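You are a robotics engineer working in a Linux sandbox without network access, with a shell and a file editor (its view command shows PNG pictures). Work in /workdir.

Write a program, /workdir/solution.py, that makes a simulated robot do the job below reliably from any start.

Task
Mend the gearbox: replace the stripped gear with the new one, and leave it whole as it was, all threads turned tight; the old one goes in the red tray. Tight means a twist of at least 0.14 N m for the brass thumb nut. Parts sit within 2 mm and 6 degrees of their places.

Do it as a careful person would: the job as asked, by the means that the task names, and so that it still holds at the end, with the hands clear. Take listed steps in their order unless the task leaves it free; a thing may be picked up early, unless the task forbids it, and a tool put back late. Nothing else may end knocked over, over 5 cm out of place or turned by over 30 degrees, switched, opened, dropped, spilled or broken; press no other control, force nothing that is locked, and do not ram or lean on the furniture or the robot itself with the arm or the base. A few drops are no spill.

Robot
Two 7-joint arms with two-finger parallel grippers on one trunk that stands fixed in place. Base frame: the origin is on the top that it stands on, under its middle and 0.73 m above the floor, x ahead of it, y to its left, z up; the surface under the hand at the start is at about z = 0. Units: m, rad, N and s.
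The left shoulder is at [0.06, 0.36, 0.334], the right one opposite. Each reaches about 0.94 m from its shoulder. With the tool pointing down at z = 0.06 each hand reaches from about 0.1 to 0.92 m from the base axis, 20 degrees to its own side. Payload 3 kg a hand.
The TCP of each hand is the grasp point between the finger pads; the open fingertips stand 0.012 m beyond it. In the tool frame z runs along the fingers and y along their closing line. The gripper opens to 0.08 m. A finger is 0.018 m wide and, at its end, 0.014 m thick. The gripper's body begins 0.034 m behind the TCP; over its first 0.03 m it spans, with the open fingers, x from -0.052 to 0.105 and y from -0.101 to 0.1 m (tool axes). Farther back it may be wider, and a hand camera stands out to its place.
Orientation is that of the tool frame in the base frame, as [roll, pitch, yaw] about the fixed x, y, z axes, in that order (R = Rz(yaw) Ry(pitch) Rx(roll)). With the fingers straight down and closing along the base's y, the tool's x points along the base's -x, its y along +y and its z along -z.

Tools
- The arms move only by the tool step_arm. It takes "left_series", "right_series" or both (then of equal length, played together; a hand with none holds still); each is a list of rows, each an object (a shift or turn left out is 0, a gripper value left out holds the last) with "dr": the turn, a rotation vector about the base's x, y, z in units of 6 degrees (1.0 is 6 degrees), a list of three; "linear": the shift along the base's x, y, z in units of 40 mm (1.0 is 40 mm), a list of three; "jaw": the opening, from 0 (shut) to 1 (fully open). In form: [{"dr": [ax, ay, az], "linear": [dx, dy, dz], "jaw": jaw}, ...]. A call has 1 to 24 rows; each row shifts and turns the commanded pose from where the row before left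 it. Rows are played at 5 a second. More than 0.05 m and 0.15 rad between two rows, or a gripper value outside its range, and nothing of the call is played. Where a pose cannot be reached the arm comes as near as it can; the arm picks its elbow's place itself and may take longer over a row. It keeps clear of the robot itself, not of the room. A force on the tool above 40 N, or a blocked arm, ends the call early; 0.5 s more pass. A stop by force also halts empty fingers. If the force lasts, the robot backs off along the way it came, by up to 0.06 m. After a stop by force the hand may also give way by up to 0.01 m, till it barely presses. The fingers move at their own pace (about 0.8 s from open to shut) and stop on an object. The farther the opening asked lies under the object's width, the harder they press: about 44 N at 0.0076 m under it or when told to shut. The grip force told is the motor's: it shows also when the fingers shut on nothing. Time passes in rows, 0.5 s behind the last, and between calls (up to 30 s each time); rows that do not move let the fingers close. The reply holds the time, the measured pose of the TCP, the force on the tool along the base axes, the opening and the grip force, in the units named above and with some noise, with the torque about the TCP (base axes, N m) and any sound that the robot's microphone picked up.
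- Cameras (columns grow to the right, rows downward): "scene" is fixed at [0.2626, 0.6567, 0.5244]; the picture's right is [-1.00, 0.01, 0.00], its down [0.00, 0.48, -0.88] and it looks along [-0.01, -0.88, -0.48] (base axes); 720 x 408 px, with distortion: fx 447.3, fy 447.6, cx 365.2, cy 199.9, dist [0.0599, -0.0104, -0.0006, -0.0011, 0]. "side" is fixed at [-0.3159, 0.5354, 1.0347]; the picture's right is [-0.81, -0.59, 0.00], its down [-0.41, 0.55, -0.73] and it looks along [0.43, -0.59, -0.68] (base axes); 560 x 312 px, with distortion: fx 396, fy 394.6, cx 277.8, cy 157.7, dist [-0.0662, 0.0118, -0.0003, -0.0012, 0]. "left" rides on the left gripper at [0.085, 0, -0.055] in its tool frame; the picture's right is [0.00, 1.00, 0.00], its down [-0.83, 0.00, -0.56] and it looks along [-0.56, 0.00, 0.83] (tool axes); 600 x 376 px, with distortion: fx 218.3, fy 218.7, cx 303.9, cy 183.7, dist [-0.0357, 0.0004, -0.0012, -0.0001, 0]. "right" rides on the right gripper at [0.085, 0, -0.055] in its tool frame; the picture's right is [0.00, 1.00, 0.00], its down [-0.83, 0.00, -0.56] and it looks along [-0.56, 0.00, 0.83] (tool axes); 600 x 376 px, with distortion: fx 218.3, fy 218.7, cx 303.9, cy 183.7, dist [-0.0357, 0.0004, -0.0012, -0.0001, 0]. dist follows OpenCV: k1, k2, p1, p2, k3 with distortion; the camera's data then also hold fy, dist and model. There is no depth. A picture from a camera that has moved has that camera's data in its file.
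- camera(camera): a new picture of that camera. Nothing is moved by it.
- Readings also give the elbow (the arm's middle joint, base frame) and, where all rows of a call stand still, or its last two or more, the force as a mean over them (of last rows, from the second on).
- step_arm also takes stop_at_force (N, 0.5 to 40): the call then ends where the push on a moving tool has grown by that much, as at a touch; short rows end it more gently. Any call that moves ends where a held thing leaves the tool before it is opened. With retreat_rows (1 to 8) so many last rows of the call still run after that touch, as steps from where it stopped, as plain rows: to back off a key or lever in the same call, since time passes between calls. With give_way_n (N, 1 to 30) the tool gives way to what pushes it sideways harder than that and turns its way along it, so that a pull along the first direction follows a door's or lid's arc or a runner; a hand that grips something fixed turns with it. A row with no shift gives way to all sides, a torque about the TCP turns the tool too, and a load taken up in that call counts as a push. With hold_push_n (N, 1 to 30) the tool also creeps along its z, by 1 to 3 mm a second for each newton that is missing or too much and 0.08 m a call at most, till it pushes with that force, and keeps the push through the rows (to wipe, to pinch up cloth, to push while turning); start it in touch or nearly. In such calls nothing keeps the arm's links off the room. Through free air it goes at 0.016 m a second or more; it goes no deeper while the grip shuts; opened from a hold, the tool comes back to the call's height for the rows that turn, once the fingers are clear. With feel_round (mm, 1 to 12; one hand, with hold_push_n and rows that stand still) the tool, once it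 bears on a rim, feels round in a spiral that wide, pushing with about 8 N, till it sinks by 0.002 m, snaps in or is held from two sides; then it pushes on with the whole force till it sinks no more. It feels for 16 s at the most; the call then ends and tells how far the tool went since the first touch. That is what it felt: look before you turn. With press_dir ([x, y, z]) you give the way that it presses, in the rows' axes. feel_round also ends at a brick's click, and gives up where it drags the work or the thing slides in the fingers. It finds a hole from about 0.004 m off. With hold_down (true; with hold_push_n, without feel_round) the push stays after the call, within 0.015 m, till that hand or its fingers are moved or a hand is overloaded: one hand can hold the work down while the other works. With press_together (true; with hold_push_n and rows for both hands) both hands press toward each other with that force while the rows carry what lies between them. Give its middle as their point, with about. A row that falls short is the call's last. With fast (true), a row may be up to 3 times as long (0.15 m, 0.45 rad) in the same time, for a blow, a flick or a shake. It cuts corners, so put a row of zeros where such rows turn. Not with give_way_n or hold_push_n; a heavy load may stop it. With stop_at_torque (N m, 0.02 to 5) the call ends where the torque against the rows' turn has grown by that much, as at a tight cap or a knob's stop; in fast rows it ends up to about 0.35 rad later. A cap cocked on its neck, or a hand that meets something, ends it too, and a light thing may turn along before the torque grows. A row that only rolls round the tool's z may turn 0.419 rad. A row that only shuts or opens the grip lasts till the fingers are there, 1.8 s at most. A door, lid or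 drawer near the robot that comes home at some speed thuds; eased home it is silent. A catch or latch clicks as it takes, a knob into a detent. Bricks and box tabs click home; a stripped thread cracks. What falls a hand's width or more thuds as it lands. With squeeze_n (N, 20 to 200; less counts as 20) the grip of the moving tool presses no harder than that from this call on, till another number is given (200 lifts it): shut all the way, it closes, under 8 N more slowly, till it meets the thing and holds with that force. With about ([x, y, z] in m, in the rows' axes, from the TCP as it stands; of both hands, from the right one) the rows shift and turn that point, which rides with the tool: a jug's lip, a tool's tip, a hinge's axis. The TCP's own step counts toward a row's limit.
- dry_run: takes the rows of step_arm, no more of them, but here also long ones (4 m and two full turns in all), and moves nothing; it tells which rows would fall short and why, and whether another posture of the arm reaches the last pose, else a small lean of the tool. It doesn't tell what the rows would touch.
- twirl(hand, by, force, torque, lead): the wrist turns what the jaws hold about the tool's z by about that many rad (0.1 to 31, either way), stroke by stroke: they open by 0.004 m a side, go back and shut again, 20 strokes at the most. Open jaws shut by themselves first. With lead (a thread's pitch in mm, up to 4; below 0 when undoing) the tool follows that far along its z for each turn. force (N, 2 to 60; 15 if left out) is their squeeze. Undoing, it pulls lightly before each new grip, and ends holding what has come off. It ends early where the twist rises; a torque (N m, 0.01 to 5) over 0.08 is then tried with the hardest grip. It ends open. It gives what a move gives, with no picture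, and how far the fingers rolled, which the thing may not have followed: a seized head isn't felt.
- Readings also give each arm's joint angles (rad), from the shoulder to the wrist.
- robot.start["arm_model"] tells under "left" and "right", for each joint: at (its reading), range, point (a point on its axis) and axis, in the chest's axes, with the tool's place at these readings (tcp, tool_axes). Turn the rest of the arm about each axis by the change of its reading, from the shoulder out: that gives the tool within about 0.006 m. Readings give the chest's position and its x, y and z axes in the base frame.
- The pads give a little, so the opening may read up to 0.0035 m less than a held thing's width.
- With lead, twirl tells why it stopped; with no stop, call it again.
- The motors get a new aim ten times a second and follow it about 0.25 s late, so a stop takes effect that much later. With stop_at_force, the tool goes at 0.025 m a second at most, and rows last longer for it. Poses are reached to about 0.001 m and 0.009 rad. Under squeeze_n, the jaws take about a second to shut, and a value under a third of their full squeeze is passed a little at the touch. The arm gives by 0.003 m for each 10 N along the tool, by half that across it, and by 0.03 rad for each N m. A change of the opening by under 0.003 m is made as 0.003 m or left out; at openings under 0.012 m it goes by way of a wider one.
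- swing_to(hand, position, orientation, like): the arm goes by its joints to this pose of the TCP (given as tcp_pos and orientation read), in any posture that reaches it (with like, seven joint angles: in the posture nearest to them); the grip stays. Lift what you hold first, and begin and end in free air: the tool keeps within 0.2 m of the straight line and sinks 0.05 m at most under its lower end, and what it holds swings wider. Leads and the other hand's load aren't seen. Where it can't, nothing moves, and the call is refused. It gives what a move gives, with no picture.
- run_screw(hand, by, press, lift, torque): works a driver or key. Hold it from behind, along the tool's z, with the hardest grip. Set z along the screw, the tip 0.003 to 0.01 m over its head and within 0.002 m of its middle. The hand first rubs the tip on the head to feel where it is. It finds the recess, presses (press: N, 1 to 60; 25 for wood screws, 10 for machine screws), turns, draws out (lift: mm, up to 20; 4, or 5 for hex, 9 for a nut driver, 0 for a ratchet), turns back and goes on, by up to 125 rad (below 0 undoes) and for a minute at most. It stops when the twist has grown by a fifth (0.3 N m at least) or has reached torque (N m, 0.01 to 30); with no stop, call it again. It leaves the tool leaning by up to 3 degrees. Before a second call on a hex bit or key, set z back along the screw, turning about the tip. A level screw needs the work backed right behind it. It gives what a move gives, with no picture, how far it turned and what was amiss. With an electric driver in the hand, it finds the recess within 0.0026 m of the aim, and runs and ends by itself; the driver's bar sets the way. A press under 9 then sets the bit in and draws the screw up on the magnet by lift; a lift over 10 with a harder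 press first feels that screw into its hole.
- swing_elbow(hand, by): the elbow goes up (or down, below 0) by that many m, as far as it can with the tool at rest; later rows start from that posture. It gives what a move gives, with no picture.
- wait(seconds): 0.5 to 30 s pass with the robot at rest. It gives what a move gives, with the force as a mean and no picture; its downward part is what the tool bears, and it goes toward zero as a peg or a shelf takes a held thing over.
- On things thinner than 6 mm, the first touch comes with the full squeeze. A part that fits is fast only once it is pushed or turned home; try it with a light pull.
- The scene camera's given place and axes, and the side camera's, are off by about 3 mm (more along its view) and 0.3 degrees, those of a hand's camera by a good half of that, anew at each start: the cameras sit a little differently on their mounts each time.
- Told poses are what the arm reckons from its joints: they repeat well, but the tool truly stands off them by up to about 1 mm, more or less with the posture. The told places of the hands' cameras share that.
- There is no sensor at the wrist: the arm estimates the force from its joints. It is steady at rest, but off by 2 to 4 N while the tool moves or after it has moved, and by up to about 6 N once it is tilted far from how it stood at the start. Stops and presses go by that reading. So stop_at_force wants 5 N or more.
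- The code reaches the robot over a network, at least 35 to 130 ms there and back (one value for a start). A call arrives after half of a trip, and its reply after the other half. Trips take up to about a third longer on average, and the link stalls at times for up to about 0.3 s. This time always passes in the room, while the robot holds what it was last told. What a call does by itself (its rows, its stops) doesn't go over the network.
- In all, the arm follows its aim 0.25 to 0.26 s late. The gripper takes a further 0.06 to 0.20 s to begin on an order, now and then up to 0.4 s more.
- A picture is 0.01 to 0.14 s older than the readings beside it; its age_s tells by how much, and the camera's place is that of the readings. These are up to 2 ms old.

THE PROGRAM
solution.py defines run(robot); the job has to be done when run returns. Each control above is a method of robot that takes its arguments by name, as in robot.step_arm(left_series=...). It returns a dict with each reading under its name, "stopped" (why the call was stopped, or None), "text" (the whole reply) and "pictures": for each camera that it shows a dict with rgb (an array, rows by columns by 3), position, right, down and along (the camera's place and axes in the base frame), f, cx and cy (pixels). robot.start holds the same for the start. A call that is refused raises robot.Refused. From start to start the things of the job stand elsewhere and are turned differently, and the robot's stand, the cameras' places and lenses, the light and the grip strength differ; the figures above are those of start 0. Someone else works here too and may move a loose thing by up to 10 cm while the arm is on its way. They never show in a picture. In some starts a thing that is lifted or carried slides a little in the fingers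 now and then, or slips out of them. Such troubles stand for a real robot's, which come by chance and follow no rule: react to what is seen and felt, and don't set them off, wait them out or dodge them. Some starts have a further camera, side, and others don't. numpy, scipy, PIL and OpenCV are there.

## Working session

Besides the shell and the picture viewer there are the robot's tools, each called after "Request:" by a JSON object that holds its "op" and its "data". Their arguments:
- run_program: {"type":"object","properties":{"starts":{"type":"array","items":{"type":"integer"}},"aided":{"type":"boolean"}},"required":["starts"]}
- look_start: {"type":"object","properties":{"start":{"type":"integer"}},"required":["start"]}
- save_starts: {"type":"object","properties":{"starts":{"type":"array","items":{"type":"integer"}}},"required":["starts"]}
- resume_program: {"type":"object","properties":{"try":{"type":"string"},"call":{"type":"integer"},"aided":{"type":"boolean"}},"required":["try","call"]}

Start 0 reads:
time_s: 0.0
left_tcp_pos: [0.4849, 0.0108, 0.3971]
left_orientation: [3.141, 0.0, 3.141]
left_contact_force: [0.1, 0.0, 0.3]
left_moment: [-0.01, 0.0, 0.0]
left_gripper_width: 0.0799
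left_finger_force: 0.1
left_joint angles: [0.562, -0.031, 0.126, 1.937, 0.003, 1.237, 0.686]
left_elbow: [0.115, 0.3129, 0.6521]
right_tcp_pos: [0.393, -0.4127, 0.3526]
right_orientation: [-3.141, 0.0, 3.142]
right_contact_force: [0.0, 0.0, 0.0]
right_moment: [0.0, 0.0, -0.01]
right_gripper_width: 0.0799
right_finger_force: 0.1
right_joint angles: [-0.15, -0.689, -0.007, 2.653, -0.005, 1.178, -0.152]
right_elbow: [-0.0761, -0.3402, 0.6299]
chest position: [0.0001, -0.0001, 0.334]
chest axes: [[1.0, 0.0004, 0.0], [-0.0004, 1.0, 0.0], [0.0, 0.0, 1.0]]
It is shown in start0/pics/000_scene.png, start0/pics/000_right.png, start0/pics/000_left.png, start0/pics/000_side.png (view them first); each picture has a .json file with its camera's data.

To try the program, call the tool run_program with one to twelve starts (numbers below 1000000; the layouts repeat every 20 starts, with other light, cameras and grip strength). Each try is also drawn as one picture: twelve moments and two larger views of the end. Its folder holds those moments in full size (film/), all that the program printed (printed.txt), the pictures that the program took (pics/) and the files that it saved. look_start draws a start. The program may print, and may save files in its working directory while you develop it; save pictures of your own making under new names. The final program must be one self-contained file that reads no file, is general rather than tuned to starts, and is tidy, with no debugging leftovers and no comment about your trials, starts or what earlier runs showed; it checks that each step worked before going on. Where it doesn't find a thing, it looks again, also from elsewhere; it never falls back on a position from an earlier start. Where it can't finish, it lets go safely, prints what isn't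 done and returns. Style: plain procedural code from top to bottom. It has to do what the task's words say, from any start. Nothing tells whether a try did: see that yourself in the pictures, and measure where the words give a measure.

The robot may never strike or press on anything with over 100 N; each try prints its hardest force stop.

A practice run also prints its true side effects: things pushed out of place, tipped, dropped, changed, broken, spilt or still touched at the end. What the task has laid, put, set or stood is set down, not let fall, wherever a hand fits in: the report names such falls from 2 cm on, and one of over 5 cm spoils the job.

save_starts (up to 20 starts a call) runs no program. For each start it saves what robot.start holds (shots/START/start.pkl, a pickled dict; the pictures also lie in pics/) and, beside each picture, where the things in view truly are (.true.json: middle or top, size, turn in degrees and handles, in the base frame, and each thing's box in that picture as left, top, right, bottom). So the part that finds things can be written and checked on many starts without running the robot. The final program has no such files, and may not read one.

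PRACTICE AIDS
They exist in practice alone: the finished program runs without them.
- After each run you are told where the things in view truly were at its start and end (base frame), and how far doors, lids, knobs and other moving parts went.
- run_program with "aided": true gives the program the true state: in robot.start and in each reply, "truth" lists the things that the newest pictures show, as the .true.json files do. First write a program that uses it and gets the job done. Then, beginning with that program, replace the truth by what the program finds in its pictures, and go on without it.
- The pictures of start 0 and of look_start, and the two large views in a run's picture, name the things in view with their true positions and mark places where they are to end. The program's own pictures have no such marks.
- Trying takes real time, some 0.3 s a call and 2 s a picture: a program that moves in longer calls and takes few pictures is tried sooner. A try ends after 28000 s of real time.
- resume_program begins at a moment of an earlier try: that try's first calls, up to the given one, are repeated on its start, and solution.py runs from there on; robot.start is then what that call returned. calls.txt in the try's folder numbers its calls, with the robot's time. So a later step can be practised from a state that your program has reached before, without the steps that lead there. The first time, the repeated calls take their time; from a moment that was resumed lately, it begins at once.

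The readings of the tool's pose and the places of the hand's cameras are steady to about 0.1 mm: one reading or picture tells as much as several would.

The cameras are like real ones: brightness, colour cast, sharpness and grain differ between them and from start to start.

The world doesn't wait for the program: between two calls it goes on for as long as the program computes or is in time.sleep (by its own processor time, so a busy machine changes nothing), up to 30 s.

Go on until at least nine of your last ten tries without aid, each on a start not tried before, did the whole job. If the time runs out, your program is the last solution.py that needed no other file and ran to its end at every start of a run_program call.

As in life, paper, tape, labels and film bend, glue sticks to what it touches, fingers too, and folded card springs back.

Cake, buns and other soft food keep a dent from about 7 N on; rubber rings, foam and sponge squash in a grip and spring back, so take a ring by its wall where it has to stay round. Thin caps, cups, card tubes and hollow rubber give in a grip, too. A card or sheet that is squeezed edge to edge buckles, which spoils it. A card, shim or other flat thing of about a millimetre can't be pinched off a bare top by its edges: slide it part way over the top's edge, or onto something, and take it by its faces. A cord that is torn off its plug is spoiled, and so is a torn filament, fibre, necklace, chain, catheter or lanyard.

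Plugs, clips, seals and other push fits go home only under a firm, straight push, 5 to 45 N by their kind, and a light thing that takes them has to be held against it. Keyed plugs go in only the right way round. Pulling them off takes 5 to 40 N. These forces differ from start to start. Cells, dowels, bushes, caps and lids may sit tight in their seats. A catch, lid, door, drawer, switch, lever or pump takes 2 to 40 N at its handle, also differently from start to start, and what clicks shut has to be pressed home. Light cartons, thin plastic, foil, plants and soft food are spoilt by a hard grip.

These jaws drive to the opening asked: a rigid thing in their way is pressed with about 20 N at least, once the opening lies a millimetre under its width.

```bash
cd /workdir; ls -laR . | head -60; cat start0/pics/*.json; nproc; free -g; python3 -V; pip list 2>/dev/null
```

```text
.:
total 16
drwxr-xr-x  4 agent agent 4096 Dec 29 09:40 .
drwxr-xr-x 22 root  root  4096 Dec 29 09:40 ..
drwxr-xr-x  2 agent agent 4096 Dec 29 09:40 pics
drwxr-xr-x  3 agent agent 4096 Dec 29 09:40 start0

./pics:
total 8
drwxr-xr-x 2 agent agent 4096 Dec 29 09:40 .
drwxr-xr-x 4 agent agent 4096 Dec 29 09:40 ..

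./start0:
total 12
drwxr-xr-x 3 agent agent 4096 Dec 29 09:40 .
drwxr-xr-x 4 agent agent 4096 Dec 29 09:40 ..
drwxr-xr-x 2 agent agent 4096 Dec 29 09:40 pics

./start0/pics:
total 1252
drwxr-xr-x 2 agent agent   4096 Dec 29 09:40 .
drwxr-xr-x 3 agent agent   4096 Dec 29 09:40 ..
-rw-r--r-- 1 agent agent    271 Jan  1  1970 000_left.json
-rw-r--r-- 1 agent agent 311724 Jan  1  1970 000_left.png
-rw-r--r-- 1 agent agent    278 Jan  1  1970 000_right.json
-rw-r--r-- 1 agent agent 274679 Jan  1  1970 000_right.png
-rw-r--r-- 1 agent agent    275 Jan  1  1970 000_scene.json
-rw-r--r-- 1 agent agent 409949 Jan  1  1970 000_scene.png
-rw-r--r-- 1 agent agent    280 Jan  1  1970 000_side.json
-rw-r--r-- 1 agent agent 247903 Jan  1  1970 000_side.png
{"position": [0.4001, 0.011, 0.4516], "right": [-0.002, 1.0, 0.0001], "down": [0.8278, 0.0017, 0.561], "along": [0.561, 0.0013, -0.8278], "f": 218.3, "cx": 303.9, "cy": 183.7, "fy": 218.7, "dist": [-0.0357, 0.0004, -0.0012, -0.0001, 0], "model": "radial", "age_s": 0.048}{"position": [0.3085, -0.4132, 0.4062], "right": [-0.0013, 1.0, -0.0012], "down": [0.8276, 0.0017, 0.5613], "along": [0.5613, -0.0003, -0.8276], "f": 218.3, "cx": 303.9, "cy": 183.7, "fy": 218.7, "dist": [-0.0357, 0.0004, -0.0012, -0.0001, 0], "model": "radial", "age_s": 0.024}{"position": [0.2626, 0.6567, 0.5244], "right": [-1.0, 0.0072, 0.0], "down": [0.0035, 0.4795, -0.8775], "along": [-0.0063, -0.8775, -0.4795], "f": 447.3, "cx": 365.2, "cy": 199.9, "fy": 447.6, "dist": [0.0599, -0.0104, -0.0006, -0.0011, 0], "model": "radial", "age_s": 0.034}{"position": [-0.3159, 0.5354, 1.0347], "right": [-0.8058, -0.5922, 0.0], "down": [-0.4052, 0.5513, -0.7293], "along": [0.4319, -0.5877, -0.6842], "f": 396.0, "cx": 277.8, "cy": 157.7, "fy": 394.6, "dist": [-0.0662, 0.0118, -0.0003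, -0.0012, 0], "model": "radial", "age_s": 0.034}2
               total        used        free      shared  buff/cache   available
Mem:               3           0           3           0           0           3
Swap:              0           0           0
Python 3.13.15
```

View /workdir/start0/pics/000_scene.png

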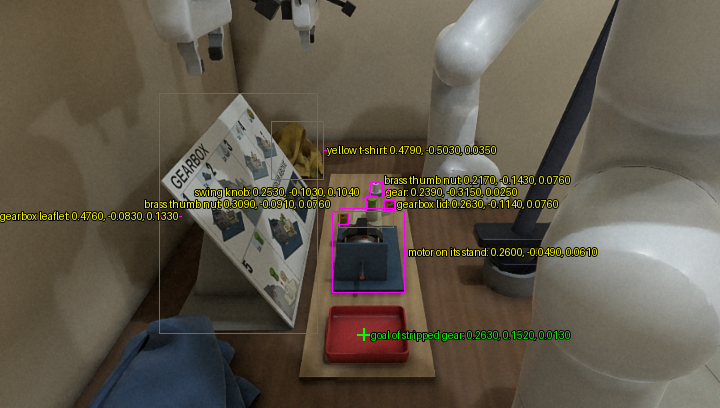

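View /workdir/start0/pics/000_right.png

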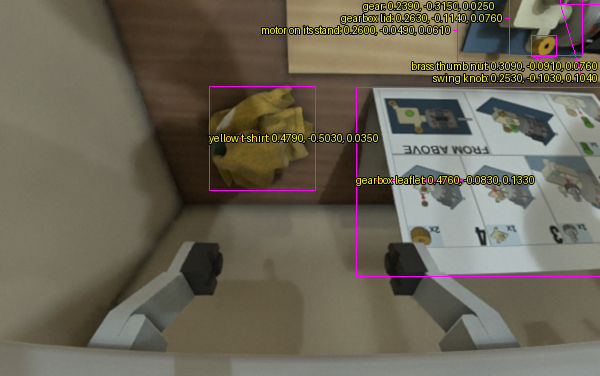

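View /workdir/start0/pics/000_left.png

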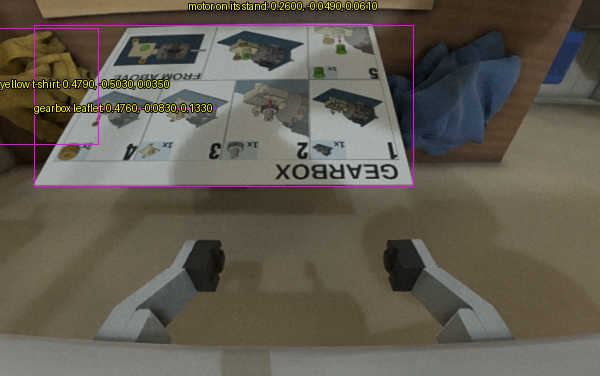

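View /workdir/start0/pics/000_side.png

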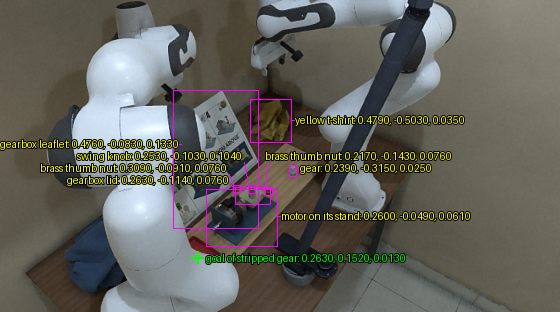

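Request:
{"op": "save_starts", "data": {"starts": [0,1,2,3,4,5,6,7,8,9,10,11,12,13,14,15,16,17,18,19]}}

```text
shots/0: start.pkl, pics/000_scene.true.json, pics/000_right.true.json, pics/000_left.true.json, pics/000_side.true.json
shots/1: start.pkl, pics/000_scene.true.json, pics/000_right.true.json, pics/000_left.true.json, pics/000_side.true.json
shots/2: start.pkl, pics/000_scene.true.json, pics/000_right.true.json, pics/000_left.true.json, pics/000_side.true.json
shots/3: start.pkl, pics/000_scene.true.json, pics/000_right.true.json, pics/000_left.true.json, pics/000_side.true.json
shots/4: start.pkl, pics/000_scene.true.json, pics/000_right.true.json, pics/000_left.true.json, pics/000_side.true.json
shots/5: start.pkl, pics/000_scene.true.json, pics/000_right.true.json, pics/000_left.true.json, pics/000_side.true.json
shots/6: start.pkl, pics/000_scene.true.json, pics/000_right.true.json, pics/000_left.true.json, pics/000_side.true.json
shots/7: start.pkl, pics/000_scene.true.json, pics/000_right.true.json, pics/000_left.true.json, pics/000_side.true.json
shots/8: start.pkl, pics/000_scene.true.json, pics/000_right.true.json, pics/000_left.true.json, pics/000_side.true.json
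shots/9: start.pkl, pics/000_scene.true.json, pics/000_right.true.json, pics/000_left.true.json, pics/000_side.true.json
shots/10: start.pkl, pics/000_scene.true.json, pics/000_right.true.json, pics/000_left.true.json, pics/000_side.true.json
shots/11: start.pkl, pics/000_scene.true.json, pics/000_right.true.json, pics/000_left.true.json, pics/000_side.true.json
shots/12: start.pkl, pics/000_scene.true.json, pics/000_right.true.json, pics/000_left.true.json, pics/000_side.true.json
shots/13: start.pkl, pics/000_scene.true.json, pics/000_right.true.json, pics/000_left.true.json, pics/000_side.true.json
shots/14: start.pkl, pics/000_scene.true.json, pics/000_right.true.json, pics/000_left.true.json, pics/000_side.true.json
shots/15: start.pkl, pics/000_scene.true.json, pics/000_right.true.json, pics/000_left.true.json, pics/000_side.true.json
shots/16: start.pkl, pics/000_scene.true.json, pics/000_right.true.json, pics/000_left.true.json, pics/000_side.true.json
shots/17: start.pkl, pics/000_scene.true.json, pics/000_right.true.json, pics/000_left.true.json, pics/000_side.true.json
shots/18: start.pkl, pics/000_scene.true.json, pics/000_right.true.json, pics/000_left.true.json, pics/000_side.true.json
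shots/19: start.pkl, pics/000_scene.true.json, pics/000_right.true.json, pics/000_left.true.json, pics/000_side.true.json
```

Request:
{"op": "look_start", "data": {"start": 1}}

```text
time_s: 0.0
left_tcp_pos: [0.5696, 0.1743, 0.3947]
left_orientation: [-3.141, 0.0, 3.142]
left_contact_force: [0.0, 0.0, 0.0]
left_moment: [0.0, 0.0, 0.0]
left_gripper_width: 0.0801
left_finger_force: 0.0
left_joint angles: [0.258, -0.054, 0.091, 1.969, 0.005, 1.225, 0.346]
left_elbow: [0.121, 0.336, 0.654]
right_tcp_pos: [0.5083, -0.383, 0.3926]
right_orientation: [3.141, 0.0, -3.14]
right_contact_force: [0.0, 0.0, 0.0]
right_moment: [0.01, 0.0, 0.0]
right_gripper_width: 0.0801
right_finger_force: 0.1
right_joint angles: [-0.038, -0.34, -0.012, 2.276, -0.005, 1.206, -0.049]
right_elbow: [0.0319, -0.3601, 0.659]
chest position: [0.0, -0.0, 0.334]
chest axes: [[1.0, 0.0004, 0.0], [-0.0004, 1.0, 0.0], [0.0, 0.0, 1.0]]
pictures: runs/002_start1/pics/000_scene.png, runs/002_start1/pics/000_right.png, runs/002_start1/pics/000_left.png, runs/002_start1/pics/000_side.png
```

```bash
cd /workdir; ls -R shots/0 runs; for c in scene right left side; do cat shots/0/pics/000_$c.true.json; echo; done; python3 -c "
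import pickle
d=pickle.load(open('shots/0/start.pkl','rb'))
for k,v in d.items():
    if k=='pictures':
        for c,p in v.items(): print(c,{a:(b if a!='rgb' else b.shape) for a,b in p.items()})
    else: print(k,':',v)
"; python3 -c "
import numpy,scipy,cv2,PIL;print(numpy.__version__,scipy.__version__,cv2.__version__,PIL.__version__)
import importlib
for m in ['matplotlib','sklearn','torch','skimage','numba','mujoco']:
    try: importlib.import_module(m);print(m,'ok')
    except Exception as e: print(m,'no')
"; which gcc g++
```

```text
runs:
002_start1

runs/002_start1:
pics

runs/002_start1/pics:
000_left.json
000_left.png
000_right.json
000_right.png
000_scene.json
000_scene.png
000_side.json
000_side.png

shots/0:
pics
start.pkl

shots/0/pics:
000_left.json
000_left.png
000_left.true.json
000_right.json
000_right.png
000_right.true.json
000_scene.json
000_scene.png
000_scene.true.json
000_side.json
000_side.png
000_side.true.json
{"time_s": 0.0, "things": [{"name": "gear", "centre": [0.239, -0.315, 0.025], "size": [0.027, 0.027, 0.032], "yaw": 171.0, "tilt": 0, "foot_top_z": [0.009, 0.041], "box": [370, 182, 382, 197]}, {"name": "gearbox lid", "centre": [0.263, -0.114, 0.076], "size": [0.074, 0.108, 0.021], "yaw": -90.0, "tilt": 0, "foot_top_z": [0.066, 0.087], "box": [339, 208, 393, 227]}, {"name": "brass thumb nut", "centre": [0.309, -0.091, 0.076], "size": [0.022, 0.022, 0.014], "yaw": -90.0, "tilt": 0, "foot_top_z": [0.069, 0.083], "box": [337, 213, 348, 224]}, {"name": "brass thumb nut", "centre": [0.217, -0.143, 0.076], "size": [0.022, 0.022, 0.014], "yaw": -90.0, "tilt": 0, "foot_top_z": [0.069, 0.083], "box": [384, 200, 394, 210]}, {"name": "swing knob", "centre": [0.253, -0.103, 0.104], "size": [0.021, 0.021, 0.025], "yaw": -90.0, "tilt": 0, "foot_top_z":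 [0.091, 0.116], "box": [366, 196, 377, 211]}, {"name": "scrap", "top": [0.263, 0.152, 0.013], "size": [0.094, 0.114], "yaw": -90.0}, {"name": "gearbox leaflet", "centre": [0.476, -0.083, 0.133], "size": [0.42, 0.193, 0.265], "yaw": -90.0, "tilt": 0, "foot_top_z": [0.0, 0.265], "box": [159, 93, 317, 333]}, {"name": "yellow t-shirt", "centre": [0.479, -0.503, 0.035], "corners": [[0.377, -0.439, 0.008], [0.441, -0.588, 0.01], [0.588, -0.57, 0.004], [0.507, -0.403, 0.006]], "top_z": 0.128, "own_corners": [[0.56, -0.507, 0.002], [0.484, -0.526, 0.001], [0.463, -0.405, 0.001], [0.54, -0.576, 0.003]], "lies_open": 0.17, "neck": [0.388, -0.45, 0.002], "box": [271, 121, 323, 179]}, {"name": "motor on its stand", "centre": [0.26, -0.049, 0.061], "size": [0.228, 0.125, 0.103], "yaw": -90.0, "tilt": 0, "foot_top_z": [0.009, 0.112], "box": [332, 211, 404, 292]}]}
{"time_s": 0.0, "things": [{"name": "gear", "centre": [0.239, -0.315, 0.025], "size": [0.027, 0.027, 0.032], "yaw": 171.0, "tilt": 0, "foot_top_z": [0.009, 0.041], "box": [363, -32, 388, -6]}, {"name": "gearbox lid", "centre": [0.263, -0.114, 0.076], "size": [0.074, 0.108, 0.021], "yaw": -90.0, "tilt": 0, "foot_top_z": [0.066, 0.087], "box": [509, -25, 582, 55]}, {"name": "brass thumb nut", "centre": [0.309, -0.091, 0.076], "size": [0.022, 0.022, 0.014], "yaw": -90.0, "tilt": 0, "foot_top_z": [0.069, 0.083], "box": [531, 35, 556, 56]}, {"name": "brass thumb nut", "centre": [0.217, -0.143, 0.076], "size": [0.022, 0.022, 0.014], "yaw": -90.0, "tilt": 0, "foot_top_z": [0.069, 0.083]}, {"name": "swing knob", "centre": [0.253, -0.103, 0.104], "size": [0.021, 0.021, 0.025], "yaw": -90.0, "tilt": 0, "foot_top_z": [0.091, 0.116], "box": [560, -20, 601, 4]}, {"name": "scrap", "top": [0.263, 0.152, 0.013], "size": [0.094, 0.114], "yaw":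 -90.0}, {"name": "gearbox leaflet", "centre": [0.476, -0.083, 0.133], "size": [0.42, 0.193, 0.265], "yaw": -90.0, "tilt": 0, "foot_top_z": [0.0, 0.265], "box": [356, 87, 625, 276]}, {"name": "yellow t-shirt", "centre": [0.479, -0.503, 0.035], "corners": [[0.377, -0.439, 0.008], [0.441, -0.588, 0.01], [0.588, -0.57, 0.004], [0.507, -0.403, 0.006]], "top_z": 0.128, "own_corners": [[0.56, -0.507, 0.002], [0.484, -0.526, 0.001], [0.463, -0.405, 0.001], [0.54, -0.576, 0.003]], "lies_open": 0.17, "neck": [0.388, -0.45, 0.002], "box": [209, 86, 315, 190]}, {"name": "motor on its stand", "centre": [0.26, -0.049, 0.061], "size": [0.228, 0.125, 0.103], "yaw": -90.0, "tilt": 0, "foot_top_z": [0.009, 0.112], "box": [457, -28, 623, 61]}]}
{"time_s": 0.0, "things": [{"name": "gear", "centre": [0.239, -0.315, 0.025], "size": [0.027, 0.027, 0.032], "yaw": 171.0, "tilt": 0, "foot_top_z": [0.009, 0.041]}, {"name": "gearbox lid", "centre": [0.263, -0.114, 0.076], "size": [0.074, 0.108, 0.021], "yaw": -90.0, "tilt": 0, "foot_top_z": [0.066, 0.087]}, {"name": "brass thumb nut", "centre": [0.309, -0.091, 0.076], "size": [0.022, 0.022, 0.014], "yaw": -90.0, "tilt": 0, "foot_top_z": [0.069, 0.083]}, {"name": "brass thumb nut", "centre": [0.217, -0.143, 0.076], "size": [0.022, 0.022, 0.014], "yaw": -90.0, "tilt": 0, "foot_top_z": [0.069, 0.083]}, {"name": "swing knob", "centre": [0.253, -0.103, 0.104], "size": [0.021, 0.021, 0.025], "yaw": -90.0, "tilt": 0, "foot_top_z": [0.091, 0.116]}, {"name": "scrap", "top": [0.263, 0.152, 0.013], "size": [0.094, 0.114], "yaw": -90.0}, {"name": "gearbox leaflet", "centre": [0.476, -0.083, 0.133], "size": [0.42, 0.193, 0.265], "yaw": -90.0, "tilt": 0, "foot_top_z": [0.0, 0.265], "box": [34, 25, 413, 186]}, {"name": "yellow t-shirt", "centre": [0.479, -0.503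, 0.035], "corners": [[0.377, -0.439, 0.008], [0.441, -0.588, 0.01], [0.588, -0.57, 0.004], [0.507, -0.403, 0.006]], "top_z": 0.128, "own_corners": [[0.56, -0.507, 0.002], [0.484, -0.526, 0.001], [0.463, -0.405, 0.001], [0.54, -0.576, 0.003]], "lies_open": 0.17, "neck": [0.388, -0.45, 0.002], "box": [-19, 28, 98, 144]}, {"name": "motor on its stand", "centre": [0.26, -0.049, 0.061], "size": [0.228, 0.125, 0.103], "yaw": -90.0, "tilt": 0, "foot_top_z": [0.009, 0.112], "box": [188, -32, 328, -18]}]}
{"time_s": 0.0, "things": [{"name": "gear", "centre": [0.239, -0.315, 0.025], "size": [0.027, 0.027, 0.032], "yaw": 171.0, "tilt": 0, "foot_top_z": [0.009, 0.041], "box": [289, 165, 296, 176]}, {"name": "gearbox lid", "centre": [0.263, -0.114, 0.076], "size": [0.074, 0.108, 0.021], "yaw": -90.0, "tilt": 0, "foot_top_z": [0.066, 0.087], "box": [235, 187, 270, 204]}, {"name": "brass thumb nut", "centre": [0.309, -0.091, 0.076], "size": [0.022, 0.022, 0.014], "yaw": -90.0, "tilt": 0, "foot_top_z": [0.069, 0.083], "box": [233, 185, 240, 192]}, {"name": "brass thumb nut", "centre": [0.217, -0.143, 0.076], "size": [0.022, 0.022, 0.014], "yaw": -90.0, "tilt": 0, "foot_top_z": [0.069, 0.083], "box": [265, 188, 272, 195]}, {"name": "swing knob", "centre": [0.253, -0.103, 0.104], "size": [0.021, 0.021, 0.025], "yaw": -90.0, "tilt": 0, "foot_top_z": [0.091, 0.116], "box": [248, 184, 255, 193]}, {"name": "scrap", "top": [0.263, 0.152, 0.013], "size": [0.094, 0.114], "yaw": -90.0}, {"name": "gearbox leaflet", "centre": [0.476, -0.083, 0.133], "size": [0.42, 0.193, 0.265], "yaw": -90.0, "tilt": 0, "foot_top_z": [0.0, 0.265], "box": [173, 90, 258, 228]}, {"name": "yellow t-shirt", "centre": [0.479, -0.503, 0.035], "corners": [[0.377, -0.439, 0.008], [0.441, -0.588, 0.01], [0.588, -0.57, 0.004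], [0.507, -0.403, 0.006]], "top_z": 0.128, "own_corners": [[0.56, -0.507, 0.002], [0.484, -0.526, 0.001], [0.463, -0.405, 0.001], [0.54, -0.576, 0.003]], "lies_open": 0.17, "neck": [0.388, -0.45, 0.002], "box": [250, 99, 291, 142]}, {"name": "motor on its stand", "centre": [0.26, -0.049, 0.061], "size": [0.228, 0.125, 0.103], "yaw": -90.0, "tilt": 0, "foot_top_z": [0.009, 0.112], "box": [206, 189, 277, 246]}]}
stopped : None
text : time_s: 0.0
left_tcp_pos: [0.4849, 0.0108, 0.3971]
left_orientation: [3.141, 0.0, 3.141]
left_contact_force: [0.1, 0.0, 0.3]
left_moment: [-0.01, 0.0, 0.0]
left_gripper_width: 0.0799
left_finger_force: 0.1
left_joint angles: [0.562, -0.031, 0.126, 1.937, 0.003, 1.237, 0.686]
left_elbow: [0.115, 0.3129, 0.6521]
right_tcp_pos: [0.393, -0.4127, 0.3526]
right_orientation: [-3.141, 0.0, 3.142]
right_contact_force: [0.0, 0.0, 0.0]
right_moment: [0.0, 0.0, -0.01]
right_gripper_width: 0.0799
right_finger_force: 0.1
right_joint angles: [-0.15, -0.689, -0.007, 2.653, -0.005, 1.178, -0.152]
right_elbow: [-0.0761, -0.3402, 0.6299]
chest position: [0.0001, -0.0001, 0.334]
chest axes: [[1.0, 0.0004, 0.0], [-0.0004, 1.0, 0.0], [0.0, 0.0, 1.0]]
time_s : 0.0
left_tcp_pos : [0.4849, 0.0108, 0.3971]
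left_orientation : [3.141, 0.0, 3.141]
left_contact_force : [0.1, 0.0, 0.3]
left_moment : [-0.01, 0.0, 0.0]
left_gripper_width : 0.0799
left_finger_force : 0.1
left_joint angles : [0.562, -0.031, 0.126, 1.937, 0.003, 1.237, 0.686]
left_elbow : [0.115, 0.3129, 0.6521]
right_tcp_pos : [0.393, -0.4127, 0.3526]
right_orientation : [-3.141, 0.0, 3.142]
right_contact_force : [0.0, 0.0, 0.0]
right_moment : [0.0, 0.0, -0.01]
right_gripper_width : 0.0799
right_finger_force : 0.1
right_joint angles : [-0.15, -0.689, -0.007, 2.653, -0.005, 1.178, -0.152]
right_elbow : [-0.0761, -0.3402, 0.6299]
chest position : [0.0001, -0.0001, 0.334]
chest axes : [[1.0, 0.0004, 0.0], [-0.0004, 1.0, 0.0], [0.0, 0.0, 1.0]]
scene {'position': array([0.2626, 0.6567, 0.5244]), 'right': array([-1.    ,  0.0072,  0.    ]), 'down': array([ 0.0035,  0.4795, -0.8775]), 'along': array([-0.0063, -0.8775, -0.4795]), 'f': 447.3, 'cx': 365.2, 'cy': 199.9, 'fy': 447.6, 'dist': array([ 0.0599, -0.0104, -0.0006, -0.0011,  0.    ]), 'model': 'radial', 'age_s': 0.034, 'rgb': (408, 720, 3)}
right {'position': array([ 0.3085, -0.4132,  0.4062]), 'right': array([-0.0013,  1.    , -0.0012]), 'down': array([0.8276, 0.0017, 0.5613]), 'along': array([ 5.613e-01, -3.000e-04, -8.276e-01]), 'f': 218.3, 'cx': 303.9, 'cy': 183.7, 'fy': 218.7, 'dist': array([-0.0357,  0.0004, -0.0012, -0.0001,  0.    ]), 'model': 'radial', 'age_s': 0.024, 'rgb': (376, 600, 3)}
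left {'position': array([0.4001, 0.011 , 0.4516]), 'right': array([-2.e-03,  1.e+00,  1.e-04]), 'down': array([0.8278, 0.0017, 0.561 ]), 'along': array([ 0.561 ,  0.0013, -0.8278]), 'f': 218.3, 'cx': 303.9, 'cy': 183.7, 'fy': 218.7, 'dist': array([-0.0357,  0.0004, -0.0012, -0.0001,  0.    ]), 'model': 'radial', 'age_s': 0.048, 'rgb': (376, 600, 3)}
side {'position': array([-0.3159,  0.5354,  1.0347]), 'right': array([-0.8058, -0.5922,  0.    ]), 'down': array([-0.4052,  0.5513, -0.7293]), 'along': array([ 0.4319, -0.5877, -0.6842]), 'f': 396.0, 'cx': 277.8, 'cy': 157.7, 'fy': 394.6, 'dist': array([-0.0662,  0.0118, -0.0003, -0.0012,  0.    ]), 'model': 'radial', 'age_s': 0.034, 'rgb': (312, 560, 3)}
arm_model : {'left': {'at': [0.56165, -0.03124, 0.12479, 1.93679, 0.00419, 1.23674, 0.68539], 'range': [[-2.86234, 2.86234], [-1.72788, 1.72788], [-2.86234, 2.86234], [0.10472, 3.03687], [-2.86234, 2.86234], [-0.57596, 3.12414], [-3.64774, 2.07694]], 'point': [[0.06, 0.36, 0.0], [0.06, 0.36, 0.0], [0.0516, 0.3653, 0.3159], [0.1154, 0.313, 0.3184], [0.417, 0.0661, 0.2701], [0.417, 0.0661, 0.2701], [0.4851, 0.0105, 0.163]], 'axis': [[0.0, 0.0, -1.0], [0.5326, 0.8464, 0.0], [0.0265, -0.0167, -0.9995], [0.6338, 0.7735, 0.0039], [-0.7313, 0.5976, 0.3288], [0.6328, 0.7744, -0.0001], [0.0008, -0.0006, 1.0]], 'slides': [False, False, False, False, False, False, False], 'tcp': [0.485, 0.0105, 0.063], 'tool_axes': [[-1.0, -0.0002, 0.0008], [-0.0002, 1.0, 0.0006], [-0.0008, 0.0006, -1.0]]}, 'right': {'at': [-0.14957, -0.68906, -0.00663, 2.6529, -0.00506, 1.1781, -0.15219], 'range': [[-2.86234, 2.86234], [-1.72788, 1.72788], [-2.86234, 2.86234], [0.10472, 3.03687], [-2.86234, 2.86234], [-0.57596, 3.12414], [-3.64774, 2.07694]], 'point': [[0.06, -0.36, 0.0], [0.06, -0.36, 0.0], [-0.1387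, -0.3301, 0.2439], [-0.0758, -0.3401, 0.2964], [0.306, -0.3993, 0.2255], [0.306, -0.3993, 0.2255], [0.3929, -0.4127, 0.1185]], 'axis': [[0.0, 0.0, 1.0], [0.149, 0.9888, 0.0], [-0.6287, 0.0947, 0.7719], [0.154, 0.9881, 0.0042], [0.913, -0.1407, -0.383], [0.1521, 0.9884, -0.0004], [-0.0004, -0.0004, -1.0]], 'slides': [False, False, False, False, False, False, False], 'tcp': [0.3929, -0.4128, 0.0185], 'tool_axes': [[-1.0, 0.0005, 0.0004], [0.0005, 1.0, -0.0004], [-0.0004, -0.0004, -1.0]]}}
2.3.5 1.16.1 4.12.0 12.3.0
matplotlib no
sklearn no
torch no
skimage no
numba no
mujoco okwhich: no gcc in (/usr/local/sbin:/usr/local/bin:/usr/sbin:/usr/bin:/sbin:/bin)
which: no g++ in (/usr/local/sbin:/usr/local/bin:/usr/sbin:/usr/bin:/sbin:/bin)
```

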